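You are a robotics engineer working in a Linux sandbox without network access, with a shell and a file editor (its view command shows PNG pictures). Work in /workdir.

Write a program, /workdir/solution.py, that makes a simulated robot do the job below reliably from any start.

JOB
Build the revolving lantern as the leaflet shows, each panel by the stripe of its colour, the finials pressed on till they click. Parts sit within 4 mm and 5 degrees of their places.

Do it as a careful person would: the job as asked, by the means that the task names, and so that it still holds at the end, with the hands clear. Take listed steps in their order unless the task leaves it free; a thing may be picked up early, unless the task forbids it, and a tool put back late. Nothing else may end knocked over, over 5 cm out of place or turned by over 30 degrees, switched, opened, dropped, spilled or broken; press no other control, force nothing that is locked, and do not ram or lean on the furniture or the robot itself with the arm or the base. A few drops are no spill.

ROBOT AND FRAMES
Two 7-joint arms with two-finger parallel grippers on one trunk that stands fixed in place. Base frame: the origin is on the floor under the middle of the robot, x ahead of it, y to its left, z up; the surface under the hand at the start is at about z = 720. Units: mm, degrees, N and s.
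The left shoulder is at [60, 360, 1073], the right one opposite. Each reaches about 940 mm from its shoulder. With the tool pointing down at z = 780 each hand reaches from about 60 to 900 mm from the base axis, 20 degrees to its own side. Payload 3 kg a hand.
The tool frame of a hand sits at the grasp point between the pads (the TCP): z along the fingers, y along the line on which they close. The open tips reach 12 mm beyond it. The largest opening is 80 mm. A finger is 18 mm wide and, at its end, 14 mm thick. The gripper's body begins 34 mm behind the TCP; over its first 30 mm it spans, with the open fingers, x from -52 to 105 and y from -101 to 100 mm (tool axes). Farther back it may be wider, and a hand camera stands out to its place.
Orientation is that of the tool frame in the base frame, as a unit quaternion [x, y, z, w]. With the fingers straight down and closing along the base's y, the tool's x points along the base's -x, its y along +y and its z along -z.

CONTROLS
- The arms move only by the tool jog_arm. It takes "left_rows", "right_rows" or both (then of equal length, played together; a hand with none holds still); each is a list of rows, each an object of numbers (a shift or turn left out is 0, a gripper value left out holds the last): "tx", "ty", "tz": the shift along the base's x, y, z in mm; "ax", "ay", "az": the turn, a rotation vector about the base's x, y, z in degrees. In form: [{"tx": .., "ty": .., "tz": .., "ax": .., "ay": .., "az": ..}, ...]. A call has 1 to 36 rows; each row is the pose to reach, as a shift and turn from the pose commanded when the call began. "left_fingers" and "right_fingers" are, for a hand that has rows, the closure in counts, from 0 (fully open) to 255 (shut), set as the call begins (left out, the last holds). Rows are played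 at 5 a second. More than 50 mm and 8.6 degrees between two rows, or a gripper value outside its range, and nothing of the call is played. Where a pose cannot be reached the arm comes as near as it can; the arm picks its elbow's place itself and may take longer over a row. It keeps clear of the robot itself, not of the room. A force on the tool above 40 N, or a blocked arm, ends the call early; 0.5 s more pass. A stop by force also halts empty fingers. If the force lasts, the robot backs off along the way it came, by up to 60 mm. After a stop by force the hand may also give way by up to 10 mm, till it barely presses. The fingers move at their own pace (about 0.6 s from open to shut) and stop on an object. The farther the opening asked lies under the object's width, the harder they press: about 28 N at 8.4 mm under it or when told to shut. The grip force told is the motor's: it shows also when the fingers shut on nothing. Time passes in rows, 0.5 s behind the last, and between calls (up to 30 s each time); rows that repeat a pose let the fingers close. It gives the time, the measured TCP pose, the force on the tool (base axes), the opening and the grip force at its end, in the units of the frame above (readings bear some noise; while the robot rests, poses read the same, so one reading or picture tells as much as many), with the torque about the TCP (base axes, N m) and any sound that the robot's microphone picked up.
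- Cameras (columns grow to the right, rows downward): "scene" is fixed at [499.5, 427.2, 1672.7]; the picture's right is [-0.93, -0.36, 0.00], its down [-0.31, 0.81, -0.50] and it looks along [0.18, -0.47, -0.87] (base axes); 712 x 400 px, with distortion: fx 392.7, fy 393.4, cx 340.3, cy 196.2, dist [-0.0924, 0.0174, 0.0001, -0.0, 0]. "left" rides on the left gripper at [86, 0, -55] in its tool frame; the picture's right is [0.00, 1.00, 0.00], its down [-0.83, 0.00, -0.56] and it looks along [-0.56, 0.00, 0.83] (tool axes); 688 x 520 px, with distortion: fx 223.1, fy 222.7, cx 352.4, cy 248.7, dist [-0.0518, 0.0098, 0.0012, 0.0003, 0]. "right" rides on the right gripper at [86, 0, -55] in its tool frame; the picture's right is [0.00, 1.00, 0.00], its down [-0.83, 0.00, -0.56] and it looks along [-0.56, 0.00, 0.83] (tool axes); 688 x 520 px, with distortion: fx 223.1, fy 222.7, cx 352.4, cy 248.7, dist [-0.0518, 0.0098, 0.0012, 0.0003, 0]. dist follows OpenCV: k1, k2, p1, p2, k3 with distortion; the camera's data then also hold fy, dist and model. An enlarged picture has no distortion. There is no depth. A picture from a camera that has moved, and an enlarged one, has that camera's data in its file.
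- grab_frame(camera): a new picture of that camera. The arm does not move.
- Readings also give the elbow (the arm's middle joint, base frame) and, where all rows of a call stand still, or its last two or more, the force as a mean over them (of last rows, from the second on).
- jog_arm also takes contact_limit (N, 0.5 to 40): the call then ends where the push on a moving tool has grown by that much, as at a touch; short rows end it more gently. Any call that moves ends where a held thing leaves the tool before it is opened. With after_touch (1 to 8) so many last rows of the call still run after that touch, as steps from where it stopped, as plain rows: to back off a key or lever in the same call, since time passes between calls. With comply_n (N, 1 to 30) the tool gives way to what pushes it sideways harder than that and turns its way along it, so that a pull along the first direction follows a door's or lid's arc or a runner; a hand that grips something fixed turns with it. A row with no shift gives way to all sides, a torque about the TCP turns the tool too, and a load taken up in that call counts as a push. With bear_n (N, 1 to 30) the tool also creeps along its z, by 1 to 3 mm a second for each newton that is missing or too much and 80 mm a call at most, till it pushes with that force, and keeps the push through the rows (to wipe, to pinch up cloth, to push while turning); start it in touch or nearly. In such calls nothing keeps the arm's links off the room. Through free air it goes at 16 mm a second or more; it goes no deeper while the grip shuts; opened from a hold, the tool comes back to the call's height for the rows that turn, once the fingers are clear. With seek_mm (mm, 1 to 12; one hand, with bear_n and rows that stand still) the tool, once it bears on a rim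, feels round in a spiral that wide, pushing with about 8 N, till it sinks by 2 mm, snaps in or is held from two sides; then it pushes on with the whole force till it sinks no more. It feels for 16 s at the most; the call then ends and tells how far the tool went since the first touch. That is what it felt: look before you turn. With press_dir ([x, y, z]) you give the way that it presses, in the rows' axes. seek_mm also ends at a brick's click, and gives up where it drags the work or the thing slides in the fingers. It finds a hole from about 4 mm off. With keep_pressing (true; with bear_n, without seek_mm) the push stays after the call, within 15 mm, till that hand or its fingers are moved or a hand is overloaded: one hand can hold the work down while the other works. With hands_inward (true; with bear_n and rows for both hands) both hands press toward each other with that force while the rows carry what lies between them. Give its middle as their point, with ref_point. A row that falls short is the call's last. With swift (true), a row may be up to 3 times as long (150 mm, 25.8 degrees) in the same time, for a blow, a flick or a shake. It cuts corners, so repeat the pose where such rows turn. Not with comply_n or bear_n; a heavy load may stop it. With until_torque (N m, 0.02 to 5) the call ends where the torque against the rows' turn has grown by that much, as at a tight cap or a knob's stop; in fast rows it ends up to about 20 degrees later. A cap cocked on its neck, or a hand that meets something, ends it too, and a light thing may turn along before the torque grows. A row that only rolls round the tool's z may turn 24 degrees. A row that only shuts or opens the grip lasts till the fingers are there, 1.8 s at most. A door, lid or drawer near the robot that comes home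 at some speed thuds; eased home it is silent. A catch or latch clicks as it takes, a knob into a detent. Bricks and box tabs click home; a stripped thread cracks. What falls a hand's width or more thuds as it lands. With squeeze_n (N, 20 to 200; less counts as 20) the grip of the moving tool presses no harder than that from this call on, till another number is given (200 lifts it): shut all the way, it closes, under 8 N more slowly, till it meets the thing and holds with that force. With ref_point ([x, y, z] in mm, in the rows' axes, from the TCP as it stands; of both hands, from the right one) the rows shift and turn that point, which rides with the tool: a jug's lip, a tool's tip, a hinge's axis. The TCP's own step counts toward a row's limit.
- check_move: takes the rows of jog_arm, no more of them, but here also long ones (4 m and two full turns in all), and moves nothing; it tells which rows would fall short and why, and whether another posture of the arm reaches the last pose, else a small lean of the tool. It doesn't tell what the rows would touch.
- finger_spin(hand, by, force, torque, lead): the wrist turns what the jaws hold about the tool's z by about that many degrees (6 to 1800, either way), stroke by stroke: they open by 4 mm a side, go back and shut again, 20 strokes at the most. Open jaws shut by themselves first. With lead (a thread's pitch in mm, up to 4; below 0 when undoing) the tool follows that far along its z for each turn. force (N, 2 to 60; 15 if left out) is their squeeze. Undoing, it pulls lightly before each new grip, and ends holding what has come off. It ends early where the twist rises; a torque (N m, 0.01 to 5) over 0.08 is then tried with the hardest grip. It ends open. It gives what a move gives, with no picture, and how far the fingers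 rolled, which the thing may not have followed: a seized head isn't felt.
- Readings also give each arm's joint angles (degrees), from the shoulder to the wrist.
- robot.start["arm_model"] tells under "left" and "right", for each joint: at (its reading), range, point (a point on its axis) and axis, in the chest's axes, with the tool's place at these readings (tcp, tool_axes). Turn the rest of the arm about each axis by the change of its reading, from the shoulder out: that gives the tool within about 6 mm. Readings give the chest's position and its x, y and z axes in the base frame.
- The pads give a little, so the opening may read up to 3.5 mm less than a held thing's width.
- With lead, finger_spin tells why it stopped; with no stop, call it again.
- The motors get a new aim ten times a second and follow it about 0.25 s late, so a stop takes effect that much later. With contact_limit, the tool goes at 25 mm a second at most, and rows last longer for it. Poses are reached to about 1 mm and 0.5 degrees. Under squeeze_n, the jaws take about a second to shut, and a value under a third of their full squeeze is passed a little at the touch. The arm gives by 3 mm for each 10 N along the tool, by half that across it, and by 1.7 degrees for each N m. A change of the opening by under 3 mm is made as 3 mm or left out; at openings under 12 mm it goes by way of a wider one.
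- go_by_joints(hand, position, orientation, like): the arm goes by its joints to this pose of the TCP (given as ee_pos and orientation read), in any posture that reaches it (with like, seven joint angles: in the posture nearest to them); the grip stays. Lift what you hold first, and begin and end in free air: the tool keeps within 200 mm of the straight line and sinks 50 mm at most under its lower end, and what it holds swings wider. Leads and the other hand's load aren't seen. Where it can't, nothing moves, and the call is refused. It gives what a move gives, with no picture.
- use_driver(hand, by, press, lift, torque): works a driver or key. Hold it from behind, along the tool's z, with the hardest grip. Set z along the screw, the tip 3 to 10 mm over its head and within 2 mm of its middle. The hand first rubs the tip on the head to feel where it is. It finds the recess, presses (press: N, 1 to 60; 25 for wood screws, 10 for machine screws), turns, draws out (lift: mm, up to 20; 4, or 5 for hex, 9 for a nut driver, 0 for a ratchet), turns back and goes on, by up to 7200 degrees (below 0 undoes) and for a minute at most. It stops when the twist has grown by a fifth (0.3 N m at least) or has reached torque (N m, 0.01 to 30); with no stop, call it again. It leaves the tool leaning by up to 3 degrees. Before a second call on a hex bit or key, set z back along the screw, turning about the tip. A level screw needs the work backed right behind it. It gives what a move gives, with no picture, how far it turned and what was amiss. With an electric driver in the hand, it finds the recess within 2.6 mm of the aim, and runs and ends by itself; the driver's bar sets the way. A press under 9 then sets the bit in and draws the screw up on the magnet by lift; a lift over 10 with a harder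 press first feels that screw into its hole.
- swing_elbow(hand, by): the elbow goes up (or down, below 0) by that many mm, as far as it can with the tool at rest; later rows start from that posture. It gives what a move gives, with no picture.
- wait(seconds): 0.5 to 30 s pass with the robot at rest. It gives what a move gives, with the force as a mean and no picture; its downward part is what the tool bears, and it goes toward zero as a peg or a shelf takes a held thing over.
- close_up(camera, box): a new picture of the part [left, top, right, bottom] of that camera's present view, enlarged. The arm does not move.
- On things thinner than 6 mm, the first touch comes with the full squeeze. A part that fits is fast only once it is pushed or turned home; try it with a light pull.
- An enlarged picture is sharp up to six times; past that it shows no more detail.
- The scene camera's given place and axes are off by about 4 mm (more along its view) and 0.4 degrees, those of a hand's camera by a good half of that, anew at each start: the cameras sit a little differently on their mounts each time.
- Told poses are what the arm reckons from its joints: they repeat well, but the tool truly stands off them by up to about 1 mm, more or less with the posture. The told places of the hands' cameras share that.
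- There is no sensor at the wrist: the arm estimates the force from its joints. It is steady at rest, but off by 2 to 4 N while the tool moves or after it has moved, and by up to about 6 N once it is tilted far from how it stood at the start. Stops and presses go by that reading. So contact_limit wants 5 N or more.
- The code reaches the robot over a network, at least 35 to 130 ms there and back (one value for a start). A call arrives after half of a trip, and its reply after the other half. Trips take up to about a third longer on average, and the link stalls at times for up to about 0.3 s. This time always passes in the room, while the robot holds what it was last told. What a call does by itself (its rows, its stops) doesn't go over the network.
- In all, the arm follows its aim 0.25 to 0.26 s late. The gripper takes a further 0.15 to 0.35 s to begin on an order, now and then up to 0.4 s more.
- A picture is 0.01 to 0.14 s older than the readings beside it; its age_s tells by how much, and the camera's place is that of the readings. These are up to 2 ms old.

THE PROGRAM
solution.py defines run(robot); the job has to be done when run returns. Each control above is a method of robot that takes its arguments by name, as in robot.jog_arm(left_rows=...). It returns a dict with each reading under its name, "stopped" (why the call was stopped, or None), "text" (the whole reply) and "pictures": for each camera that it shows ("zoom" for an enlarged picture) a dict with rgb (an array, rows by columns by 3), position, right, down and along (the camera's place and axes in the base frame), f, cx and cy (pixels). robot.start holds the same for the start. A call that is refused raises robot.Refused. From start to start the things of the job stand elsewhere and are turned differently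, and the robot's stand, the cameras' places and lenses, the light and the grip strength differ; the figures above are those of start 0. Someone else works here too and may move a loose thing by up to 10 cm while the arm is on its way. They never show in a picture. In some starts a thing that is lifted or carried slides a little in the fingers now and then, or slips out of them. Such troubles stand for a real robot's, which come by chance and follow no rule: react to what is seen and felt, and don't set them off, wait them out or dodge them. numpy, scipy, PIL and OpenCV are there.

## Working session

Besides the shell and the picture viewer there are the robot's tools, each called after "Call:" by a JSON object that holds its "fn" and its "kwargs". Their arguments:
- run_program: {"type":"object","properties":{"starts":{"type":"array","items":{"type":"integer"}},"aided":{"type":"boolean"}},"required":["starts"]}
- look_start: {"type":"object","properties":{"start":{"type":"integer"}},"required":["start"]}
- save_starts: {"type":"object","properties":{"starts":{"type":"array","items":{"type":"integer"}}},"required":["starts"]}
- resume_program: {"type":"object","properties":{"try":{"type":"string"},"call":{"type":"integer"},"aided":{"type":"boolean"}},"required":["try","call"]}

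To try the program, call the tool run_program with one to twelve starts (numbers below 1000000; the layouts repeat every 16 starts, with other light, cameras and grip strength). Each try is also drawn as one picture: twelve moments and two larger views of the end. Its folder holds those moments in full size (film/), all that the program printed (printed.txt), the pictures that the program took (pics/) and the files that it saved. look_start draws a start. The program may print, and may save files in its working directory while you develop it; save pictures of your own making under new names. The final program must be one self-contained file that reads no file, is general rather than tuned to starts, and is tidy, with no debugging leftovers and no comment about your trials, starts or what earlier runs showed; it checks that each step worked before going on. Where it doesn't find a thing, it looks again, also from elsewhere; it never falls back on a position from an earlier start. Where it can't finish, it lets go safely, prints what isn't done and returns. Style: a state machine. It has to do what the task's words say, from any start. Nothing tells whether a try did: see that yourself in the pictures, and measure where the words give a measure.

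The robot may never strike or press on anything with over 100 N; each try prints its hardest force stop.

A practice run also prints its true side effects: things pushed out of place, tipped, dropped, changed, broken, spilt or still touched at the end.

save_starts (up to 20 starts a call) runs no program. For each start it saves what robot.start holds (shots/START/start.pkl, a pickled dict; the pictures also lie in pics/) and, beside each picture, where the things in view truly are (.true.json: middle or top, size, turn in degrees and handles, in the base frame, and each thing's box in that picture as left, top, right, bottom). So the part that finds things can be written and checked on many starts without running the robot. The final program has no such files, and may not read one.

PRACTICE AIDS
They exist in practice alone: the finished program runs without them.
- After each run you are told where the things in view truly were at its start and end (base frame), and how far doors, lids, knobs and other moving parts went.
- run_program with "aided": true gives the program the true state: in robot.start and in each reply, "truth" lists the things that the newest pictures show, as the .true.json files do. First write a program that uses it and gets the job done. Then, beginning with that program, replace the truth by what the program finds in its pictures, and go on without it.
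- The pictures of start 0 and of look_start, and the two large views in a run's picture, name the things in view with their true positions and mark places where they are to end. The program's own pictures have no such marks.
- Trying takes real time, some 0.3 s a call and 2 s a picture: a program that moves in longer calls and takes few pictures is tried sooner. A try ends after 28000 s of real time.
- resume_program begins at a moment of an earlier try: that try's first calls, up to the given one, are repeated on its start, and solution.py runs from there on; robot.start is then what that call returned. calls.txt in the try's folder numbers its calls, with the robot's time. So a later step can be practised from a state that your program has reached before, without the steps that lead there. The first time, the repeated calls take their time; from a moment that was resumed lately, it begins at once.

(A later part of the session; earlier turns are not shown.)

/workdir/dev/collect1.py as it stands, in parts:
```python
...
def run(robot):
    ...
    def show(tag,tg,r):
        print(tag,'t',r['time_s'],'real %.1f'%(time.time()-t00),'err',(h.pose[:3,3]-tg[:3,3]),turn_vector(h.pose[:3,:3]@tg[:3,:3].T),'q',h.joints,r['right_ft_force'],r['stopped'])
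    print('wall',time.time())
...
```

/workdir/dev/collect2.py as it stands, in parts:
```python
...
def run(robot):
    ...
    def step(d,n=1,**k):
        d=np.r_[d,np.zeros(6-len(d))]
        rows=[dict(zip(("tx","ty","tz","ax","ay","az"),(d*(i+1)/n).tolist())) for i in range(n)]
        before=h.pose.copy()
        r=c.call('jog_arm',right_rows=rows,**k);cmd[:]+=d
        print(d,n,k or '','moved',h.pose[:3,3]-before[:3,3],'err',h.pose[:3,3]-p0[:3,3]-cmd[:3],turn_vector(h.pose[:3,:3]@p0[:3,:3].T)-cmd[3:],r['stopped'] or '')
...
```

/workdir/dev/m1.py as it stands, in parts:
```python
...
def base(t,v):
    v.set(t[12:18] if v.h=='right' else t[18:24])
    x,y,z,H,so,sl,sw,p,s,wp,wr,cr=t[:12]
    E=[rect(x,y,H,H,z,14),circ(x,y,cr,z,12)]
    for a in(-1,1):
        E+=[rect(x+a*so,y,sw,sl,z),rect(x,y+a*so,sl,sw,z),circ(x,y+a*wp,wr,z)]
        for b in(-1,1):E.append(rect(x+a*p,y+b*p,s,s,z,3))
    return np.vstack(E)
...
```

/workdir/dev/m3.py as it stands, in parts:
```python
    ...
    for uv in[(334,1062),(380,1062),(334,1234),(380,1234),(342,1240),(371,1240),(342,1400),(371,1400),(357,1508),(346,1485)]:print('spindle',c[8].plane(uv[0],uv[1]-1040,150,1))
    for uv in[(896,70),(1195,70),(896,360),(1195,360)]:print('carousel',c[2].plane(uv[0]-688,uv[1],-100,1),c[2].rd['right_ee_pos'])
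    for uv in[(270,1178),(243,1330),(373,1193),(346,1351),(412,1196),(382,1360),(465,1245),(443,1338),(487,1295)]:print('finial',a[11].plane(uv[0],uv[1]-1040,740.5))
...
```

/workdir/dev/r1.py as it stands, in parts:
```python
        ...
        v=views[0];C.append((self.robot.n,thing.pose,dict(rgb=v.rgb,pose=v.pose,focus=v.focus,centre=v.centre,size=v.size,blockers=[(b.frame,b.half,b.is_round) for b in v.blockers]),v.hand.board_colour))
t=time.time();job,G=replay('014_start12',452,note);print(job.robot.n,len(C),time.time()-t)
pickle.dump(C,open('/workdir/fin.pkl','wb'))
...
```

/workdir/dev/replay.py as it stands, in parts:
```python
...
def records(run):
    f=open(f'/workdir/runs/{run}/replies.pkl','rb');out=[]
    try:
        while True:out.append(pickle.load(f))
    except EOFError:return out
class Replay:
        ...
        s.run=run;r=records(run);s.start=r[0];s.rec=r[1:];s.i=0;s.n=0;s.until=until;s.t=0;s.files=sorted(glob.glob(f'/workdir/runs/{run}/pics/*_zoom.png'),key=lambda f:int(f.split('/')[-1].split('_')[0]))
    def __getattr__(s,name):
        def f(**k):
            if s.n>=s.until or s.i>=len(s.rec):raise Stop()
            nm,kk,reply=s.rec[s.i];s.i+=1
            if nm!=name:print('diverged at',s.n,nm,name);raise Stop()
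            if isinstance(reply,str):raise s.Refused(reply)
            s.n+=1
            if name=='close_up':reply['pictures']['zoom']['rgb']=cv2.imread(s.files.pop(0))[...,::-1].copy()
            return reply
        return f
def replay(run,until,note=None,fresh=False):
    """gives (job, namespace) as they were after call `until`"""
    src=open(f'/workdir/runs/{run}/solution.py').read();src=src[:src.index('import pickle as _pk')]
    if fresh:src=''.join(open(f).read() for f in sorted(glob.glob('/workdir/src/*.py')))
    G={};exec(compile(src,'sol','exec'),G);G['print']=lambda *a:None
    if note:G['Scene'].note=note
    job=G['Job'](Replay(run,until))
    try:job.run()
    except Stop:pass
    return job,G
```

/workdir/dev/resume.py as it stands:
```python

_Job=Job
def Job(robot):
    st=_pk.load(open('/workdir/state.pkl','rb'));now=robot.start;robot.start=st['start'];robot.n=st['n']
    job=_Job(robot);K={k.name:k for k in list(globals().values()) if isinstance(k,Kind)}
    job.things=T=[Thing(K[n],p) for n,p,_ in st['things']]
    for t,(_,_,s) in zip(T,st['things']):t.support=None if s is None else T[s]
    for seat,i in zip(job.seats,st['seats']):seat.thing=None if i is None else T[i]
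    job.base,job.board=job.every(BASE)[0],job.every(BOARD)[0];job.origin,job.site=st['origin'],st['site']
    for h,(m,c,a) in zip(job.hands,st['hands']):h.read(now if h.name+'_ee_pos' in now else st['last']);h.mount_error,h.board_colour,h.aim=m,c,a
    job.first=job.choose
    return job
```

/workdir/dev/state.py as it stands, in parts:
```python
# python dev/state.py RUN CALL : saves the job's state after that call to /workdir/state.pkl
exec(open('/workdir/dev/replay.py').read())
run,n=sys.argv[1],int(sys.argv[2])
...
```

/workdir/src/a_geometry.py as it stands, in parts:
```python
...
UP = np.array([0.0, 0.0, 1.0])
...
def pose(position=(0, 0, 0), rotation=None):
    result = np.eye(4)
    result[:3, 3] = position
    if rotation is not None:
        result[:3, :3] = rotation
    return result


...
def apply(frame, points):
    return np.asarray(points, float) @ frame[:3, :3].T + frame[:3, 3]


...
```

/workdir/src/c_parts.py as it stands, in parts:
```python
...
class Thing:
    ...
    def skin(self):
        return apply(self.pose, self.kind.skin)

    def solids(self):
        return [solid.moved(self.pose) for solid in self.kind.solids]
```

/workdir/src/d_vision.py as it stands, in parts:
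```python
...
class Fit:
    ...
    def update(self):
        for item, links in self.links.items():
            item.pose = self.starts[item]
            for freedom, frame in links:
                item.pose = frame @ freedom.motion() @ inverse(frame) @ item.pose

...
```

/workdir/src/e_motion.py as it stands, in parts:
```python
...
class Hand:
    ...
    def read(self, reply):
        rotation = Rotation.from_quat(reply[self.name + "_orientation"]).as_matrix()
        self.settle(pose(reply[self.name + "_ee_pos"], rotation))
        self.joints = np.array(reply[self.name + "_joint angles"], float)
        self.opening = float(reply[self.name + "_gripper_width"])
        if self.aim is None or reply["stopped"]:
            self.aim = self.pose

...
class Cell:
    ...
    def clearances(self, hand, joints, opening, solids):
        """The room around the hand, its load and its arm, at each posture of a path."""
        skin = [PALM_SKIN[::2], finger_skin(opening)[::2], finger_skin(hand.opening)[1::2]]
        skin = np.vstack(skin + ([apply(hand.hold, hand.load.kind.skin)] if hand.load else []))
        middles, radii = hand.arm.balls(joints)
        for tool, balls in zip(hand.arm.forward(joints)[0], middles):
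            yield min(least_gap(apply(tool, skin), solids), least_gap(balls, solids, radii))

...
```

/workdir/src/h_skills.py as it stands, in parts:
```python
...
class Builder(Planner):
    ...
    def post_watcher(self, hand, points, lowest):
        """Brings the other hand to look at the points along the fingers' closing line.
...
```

```bash
cd /workdir && grep -v PRINT runs/015_start12/log.txt | grep -v '^right_\|^chest\|^heard\|^right joints' | cut -c1-200; ls runs/015_start12/ov
```

```text
#432 task finial [-150.3   29.9   12.5] tilt 1 right c0.7 to [ 58.1  58.5 155.4] tilt 0 z [ 1.5  0.8 -9.9] [ 1.6  0.6 -9.8] t=0 real=0 cpu=1
#434 confirm quality 0.77 moved [-0.1 -0.5  0.8]
#436 grip width 16.40 off [ 0.1 -0.2  0.3]
#439 gauge q 0.59 fq 0.72 own [-0.1  1.5  0.5 -0.5  0.2  0.2] whole [ 0.   0.5 -0.2 -0.1]
#441 gauge q 0.61 fq 0.73 own [-0.   0.2  0.1 -0.2  0.3  0.1] whole [-0.   0.3 -0.2  0. ]
#444 lined off [-0.2 -0.6  1.7] turn [ 0.  -0.5  0. ]
   #445 jog_arm stopped=stopped in row 6 (right hand): the force on the tool changed by as much as was asked; the commanded pose now lies on the row's line, as far along as the tool got sound=None
#446 gauge q 0.57 fq 0.73 own [ 0.2 -0.3 -0.3  0.1  0.4 -0.1] whole [ 0.   0.  -0.1  0.1]
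#446 enter depth -1.75 F [0.5 2.6 0.6]
#448 gauge q 0.60 fq 0.72 own [-0.2  0.5  0.2 -0.1  0.2  0. ] whole [ 0.   0.  -0.1  0.1]
#450 gauge q 0.60 fq 0.74 own [-0.2 -0.3  0.3  0.2  0.3 -0. ] whole [ 0.1 -0.1  0.1  0. ]
#453 lined off [-0.9 -0.8  1. ] turn [ 0.1 -0.2  0. ]
#455 gauge q 0.46 fq 0.71 own [-0.6  0.3  0.1  0.1  2.8  0. ] whole [ 0.8  0.2  0.5 -0. ]
#455 enter depth 5.25 F [-0.5  3.   1.1]
#456 press left [1.3 0.9 0.8] F [-1.   2.8 19.1]
#460 gauge q 0.49 fq 0.66 own [-2.  -0.5  1.3 -0.5 -0.9  0.9] whole [-1.7 -0.4 -0.6  0.2]
#460 inspect off 2.05 turned 1.68 at [ 59.2  56.9 157.2]
#460 task finial [-184.2  130.4   12.3] tilt 0 right c0.6 to [ 58.  -57.  155.2] tilt 0 z [ -0.   0. -10.] [  0.  -0. -10.] t=786 real=60 cpu=3
#462 confirm quality 0.81 moved [-0.9  1.   0.4]
#464 grip width 16.20 off [ 0.1 -0.5  0.4]
#469 gauge q 0.64 fq 0.77 own [-0.9  1.6  0.2  1.3  2.6  0.3] whole [ 0.1 -0.1  0.8 -0. ]
#473 gauge q 0.61 fq 0.77 own [-0.5 -0.   1.  -0.2  1.   0.1] whole [ 0.2  0.2 -0.4  0. ]
#476 lined off [ 0.1 -0.3  0.8] turn [ 0.1 -0.3  0. ]
#479 gauge q 0.55 fq 0.75 own [-0.6  0.2 -0.2 -0.7  1.1  0.3] whole [0.4 0.4 0.1 0.1]
#479 enter depth 4.64 F [1.  2.9 0.3]
#480 press left [ 1.5  0.8 -0.1] F [ 0.   2.  19.6]
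#485 gauge q 0.52 fq 0.78 own [ 0.8 -0.7  0.1  0.3  3.3 -0.7] whole [ 0.2  0.2 -0.5 -0.1]
#485 inspect off 2.27 turned 4.17 at [ 58.9 -59.1 155.7]
#485 task finial [-184.1 -131.1   12.3] tilt 0 right c0.4 to [-57.9  59.  154.8] tilt 0 z [ -0.  -0. -10.] [  0.  -0. -10.] t=818 real=106 cpu=4
#487 confirm quality 0.78 moved [-1.   0.9  1. ]
#489 grip width 16.20 off [ 0.5 -0.5  0.3]
#494 gauge q 0.53 fq 0.77 own [ 0.1  1.6 -0.5  0.2  0.3 -0. ] whole [ 0.3 -0.2 -0.5 -0.1]
#496 gauge q 0.48 fq 0.73 own [-12.3   2.8  11.9   0.7  -7.1  -0.8] whole [ 0.2  0.1 -0.7  0.1]
#500 lined off [-0.3  0.5  0.8] turn [-0.3  0.3 -0. ]
#502 gauge q 0.55 fq 0.68 own [-2.5 -0.7  4.2 -0.  -0.6  0.4] whole [-0.6 -0.7  0.   0.4]
#502 enter depth 8.69 F [1.2 3.2 0.4]
#503 press left [ -0.2  -0.4 -11.8] F [1.5 3.4 0.8]
#507 gauge q 0.13 fq 0.74 own [-7.4  2.5  0.9 -1.4  3.3 -0.4] whole [ 0.8  1.  -0.3 -0.8]
#507 inspect off 10.44 turned 2.60 at [-68.9  58.6 156.8]
#513 find finial [-125.3   55.4    8.2] tilt 87 score 0.75 quality 0.76
#513 recover
#513 finish
end t=872 real=180 cpu=7
434_confirm.jpg
439_gauge.jpg
441_gauge.jpg
446_gauge.jpg
448_gauge.jpg
450_gauge.jpg
455_gauge.jpg
460_gauge.jpg
462_confirm.jpg
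469_gauge.jpg
473_gauge.jpg
479_gauge.jpg
485_gauge.jpg
487_confirm.jpg
494_gauge.jpg
496_gauge.jpg
502_gauge.jpg
507_gauge.jpg
```

```bash
cd /workdir && python - <<'E'
import cv2,numpy as np
ims=[cv2.imread(f'runs/015_start12/ov/{n}_gauge.jpg') for n in (441,485,494,496)]
ims=[cv2.copyMakeBorder(i,0,0,0,1600-i.shape[1],0) for i in ims]
cv2.imwrite('m0.jpg',cv2.resize(np.vstack([np.hstack([ims[0][:,:800],ims[1][:,:800]]),ims[2],ims[3]]),None,fx=.9,fy=.9,interpolation=cv2.INTER_AREA))
E
```

```text
(no output)
```

View /workdir/m0.jpg

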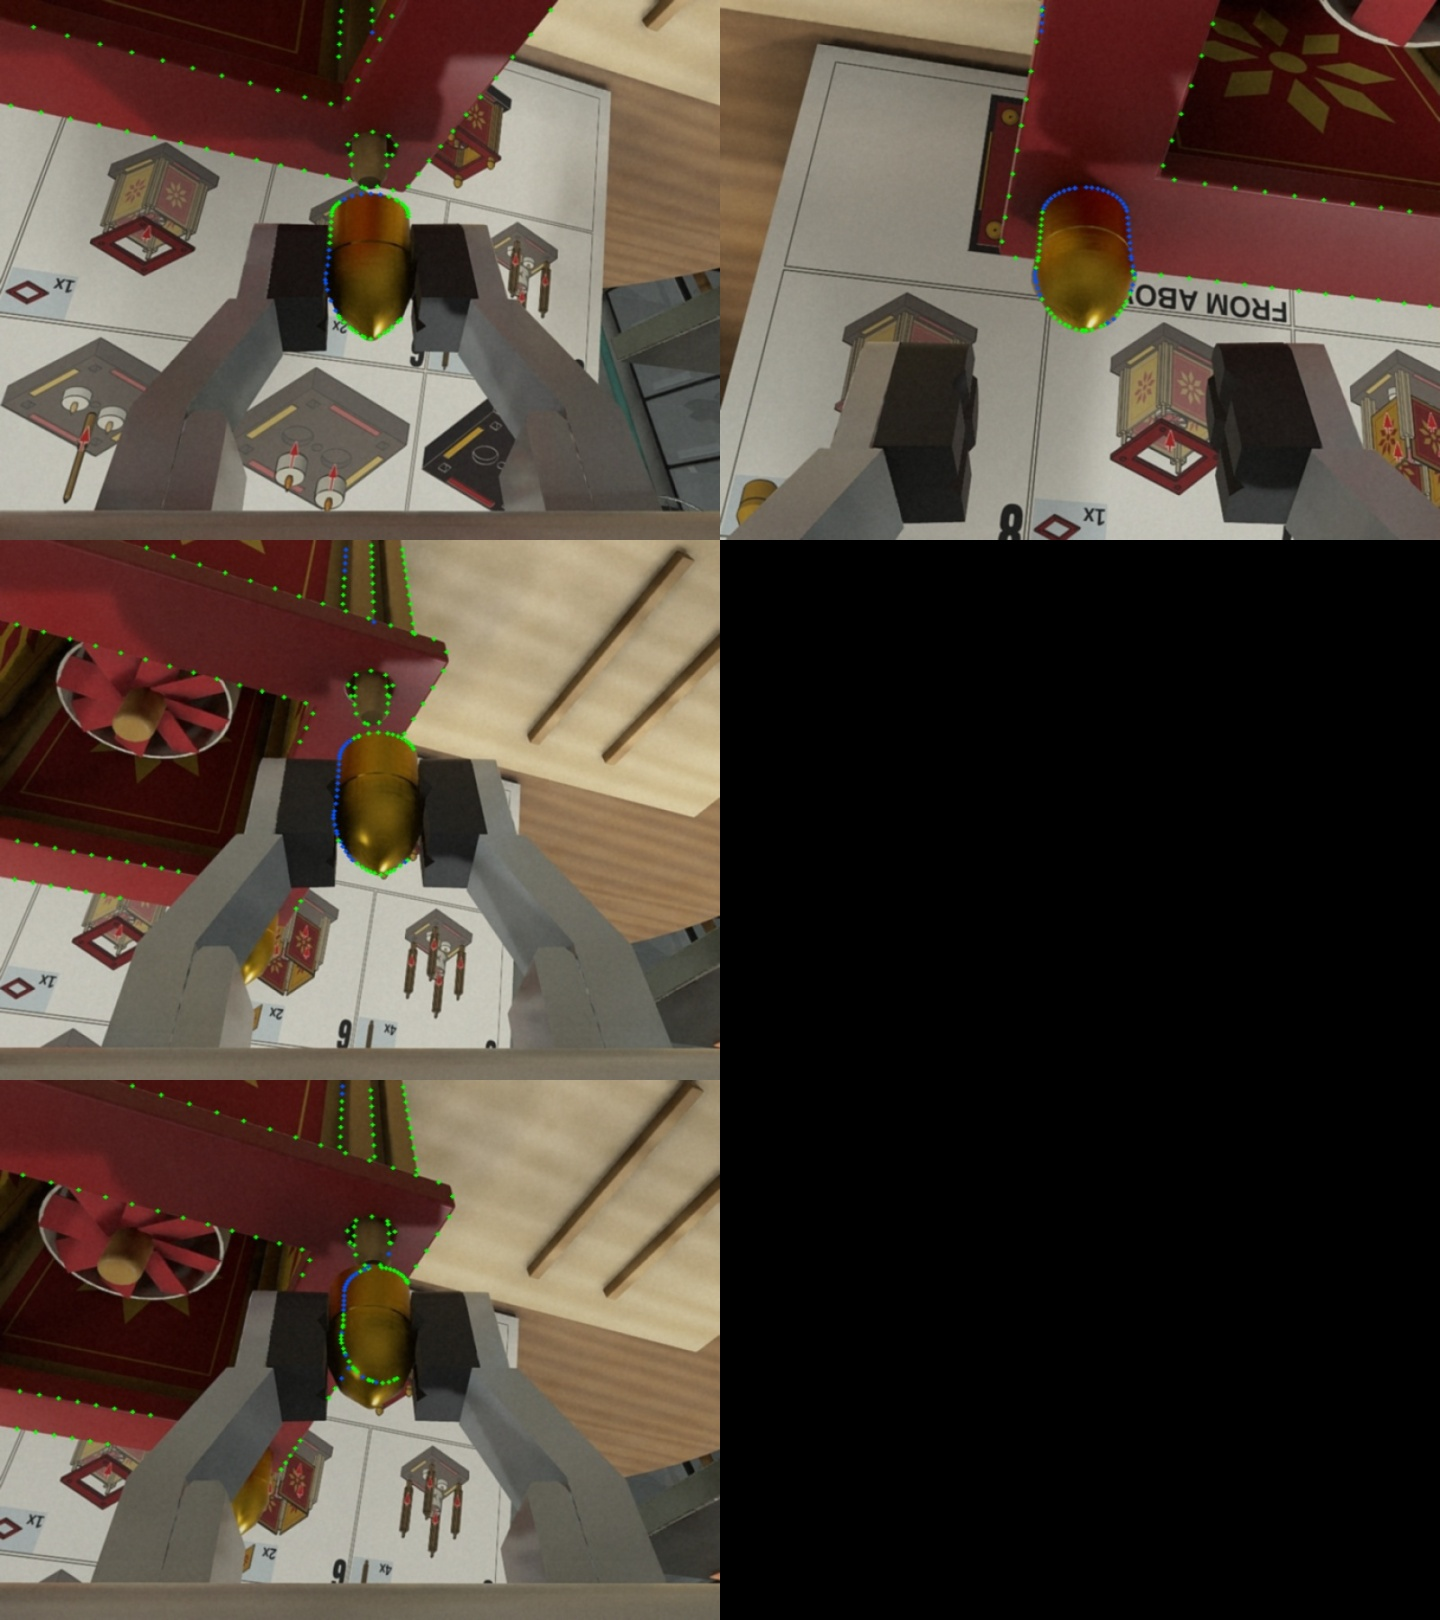

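```bash
cd /workdir && python - <<'E'
exec(open('dev/replay.py').read())
r=records('015_start12')[1:]
for i in (445,456,457,480):
    nm,k,rep=r[i-433];print(i,nm,len(k.get('right_rows',[])),k.get('right_rows')[-1],rep['text'][:260].replace('\n',' | '),rep['time_s']-r[i-434][2]['time_s'],rep.get('heard'),np.array(rep['right_ee_pos'])-r[i-434][2]['right_ee_pos'],rep['right_ft_force'])
print([(i+433,x[2]['heard']) for i,x in enumerate(r) if 'heard' in x[2]])
r=records('014_start12')[1:]
print([(i+1,x[2]['heard']) for i,x in enumerate(r) if 'heard' in x[2]])
E
```

```text
445 jog_arm 7 {'tx': 0.223, 'ty': 0.565, 'tz': -6.668, 'ax': 0.0, 'ay': 0.0, 'az': 0.0} time_s: 770.3 | left_ee_pos: [835.7, 38.5, 972.5] | left_orientation: [-0.011, 0.866, -0.5, 0.007] | left_ft_force: [1.9, 0.6, 1.2] | left_ft_torque: [0.29, 0.3, 0.13] | left_gripper_width: 33.5 | left_gripper_force: 0.3 | left_joint angles: [13.1, 60.1, -0.8, 51.6, 66.0, 6 1.6999999999999318 None [ 0.5  0.4 -0.4] [0.5, 2.6, 0.6]Traceback (most recent call last):
  File "<stdin>", line 4, in <module>
KeyError: 'time_s'
```

```bash
cd /workdir && python - <<'E'
exec(open('dev/replay.py').read())
r=records('015_start12')[1:]
for i in (444,445,453,454,456,457,458,477,480,481,503):
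    nm,k,rep=r[i-433]
    if nm!='jog_arm':continue
    print(i,len(k.get('right_rows',[])),[round(k.get('right_rows')[-1][a],1) for a in('tx','ty','tz')],k.get('contact_limit'),rep['time_s'],rep.get('heard'),rep['right_ee_pos'],rep['right_ft_force'],[l for l in rep['text'].split('\n') if not l.startswith(('left','right','chest','time'))])
print([(i+433,x[2]['heard']) for i,x in enumerate(r) if 'heard' in x[2]])
r=records('014_start12')[1:]
print([(i+1,x[2]['heard']) for i,x in enumerate(r) if 'heard' in x[2]])
E
```

```text
444 2 [0.5, -0.8, -0.7] None 768.6 None [818.4, -122.3, 916.5] [0.6, 2.7, 1.3] []
445 7 [0.2, 0.6, -6.7] 7.0 770.3 None [818.9, -121.9, 916.1] [0.5, 2.6, 0.6] ["stopped in row 6 (right hand): the force on the tool changed by as much as was asked; the commanded pose now lies on the row's line, as far along as the tool got"]
453 2 [0.1, -0.3, -1.3] None 775.7 None [817.7, -122.6, 916.0] [0.8, 3.6, 1.3] []
454 6 [0.9, 0.8, -6.0] 7.0 777.5 None [819.6, -121.7, 909.8] [-0.5, 3.0, 1.1] []
456 15 [0.1, -0.1, -16.3] 33.0 781.2 snap [820.8, -121.0, 906.3] [-1.0, 2.8, 19.1] ['heard: snap']
457 2 [-1.3, -0.9, -0.3] None 782.2 None [819.6, -121.4, 906.2] [-0.8, 3.0, 19.6] []
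458 1 [0.0, 0.0, 0.0] None 783.8 None [820.3, -121.6, 905.3] [-0.2, 3.6, 1.2] []
477 6 [-0.1, 0.3, -5.8] 7.0 808.9 None [816.9, -237.5, 910.9] [1.0, 2.9, 0.3] []
480 16 [-0.2, 0.1, -17.2] 33.0 813.0 snap [818.0, -236.6, 905.6] [0.0, 2.0, 19.6] ['heard: snap']
481 2 [-1.5, -0.8, 0.6] None 813.9 None [816.7, -237.6, 905.4] [2.9, 2.4, 17.3] []
503 14 [-6.2, -3.1, -13.2] 33.0 851.9 None [686.4, -130.1, 907.9] [1.5, 3.4, 0.8] []
[(456, 'snap'), (480, 'snap'), (505, 'thud')]
[]
```

```bash
cd /workdir && python - <<'E'
s=open('dev/replay.py').read()
s=s.replace("    job=G['Job'](Replay(run,until))\n","""    sp=f'/workdir/runs/{run}/state.pkl'
    if os.path.exists(sp):
        G['_pk']=pickle;exec(open('/workdir/dev/resume.py').read().replace('/workdir/state.pkl',sp).replace("_pk.dump(st,open('state.pkl','wb'))","pass"),G)
    job=G['Job'](Replay(run,until))
""")
open('dev/replay.py','w').write(s)
s=open('dev/resume.py').read()
s=s.replace("now=robot.start;","_pk.dump(st,open('state.pkl','wb'));now=robot.start;")
open('dev/resume.py','w').write(s)
E
cp state.pkl runs/015_start12/; cat > /tmp/a.py <<'E'
exec(open('/workdir/dev/replay.py').read())
job,G=replay('015_start12',438);globals().update({k:v for k,v in G.items() if k!='print'})
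hand=job.right;w=job.left
ov=job.viewpoint
def vp(*a,**k):
    r=ov(*a,**k);print('vp',a[2:5],None if r is None else (r[0][:3,3],r[0][:3,2]*10,r[1]));return r
job.viewpoint=vp
ot=job.travel
def tr(*a,**k):
    try:ot(*a,**k)
    except Trouble as e:print('T',e);raise
job.travel=tr
entry=job.seat.entry(job.base.pose)
points = apply(entry, job.seat.kind.skin[::1 + len(job.seat.kind.skin) // 24] * (1, 1, 0.3) + 3 * UP)
print(hand.pose[:3,3],w.pose[:3,3],next(job.clearances(w,w.joints[None],w.opening,hand.solids())))
try:print([h.name for h in job.post_watcher(hand,points,job.task.place.tool)])
except Stop:print('moves')
E
python /tmp/a.py
```

```text
[ 815.9 -120.2  926.5] [835.6  38.1 972.2] 40.0Traceback (most recent call last):
  File "/tmp/a.py", line 16, in <module>
    try:print([h.name for h in job.post_watcher(hand,points,job.task.place.tool)])
                               ~~~~~~~~~~~~~~~~^^^^^^^^^^^^^^^^^^^^^^^^^^^^^^^^^
  File "sol", line 1764, in post_watcher
AttributeError: 'NoneType' object has no attribute 'kind'
```

```bash
cd /workdir && ls runs/015_start12/pics | head -8; ls runs/015_start12/pics | wc -l; head -3 runs/015_start12/calls.txt; sed -n '432,436p' runs/015_start12/calls.txt
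```

```text
476_zoom.json
476_zoom.png
478_zoom.json
478_zoom.png
483_zoom.json
483_zoom.png
485_zoom.json
485_zoom.png
52
1 0.1 s close_up
2 2.6 s jog_arm
3 2.6 s close_up
432 751.7 s close_up
433 754.8 s jog_arm
434 754.9 s close_up
435 757.2 s jog_arm
436 758.4 s jog_arm
```

```bash
cd /workdir && python - <<'E'
s=open('dev/replay.py').read()
s=s.replace("    def __getattr__(s,name):\n","        k=sum(x[0]=='close_up' and not isinstance(x[2],str) for x in s.rec);s.files=s.files[len(s.files)-k:]\n    def __getattr__(s,name):\n",1)
open('dev/replay.py','w').write(s)
E
python /tmp/a.py
```

```text
[ 815.9 -120.2  926.5] [835.6  38.1 972.2] 40.0
vp (155.00748689522018, 35, 230) (array([ 732.8,    5.8, 1008.4]), array([ 7.3, -4.6, -5. ]), array([ 51.3,  33.6, -22.4,  92.8, 128.9,   7.8, -28.6]))
T the left hand finds no way to [ 733.    6. 1008.]
['right']
```

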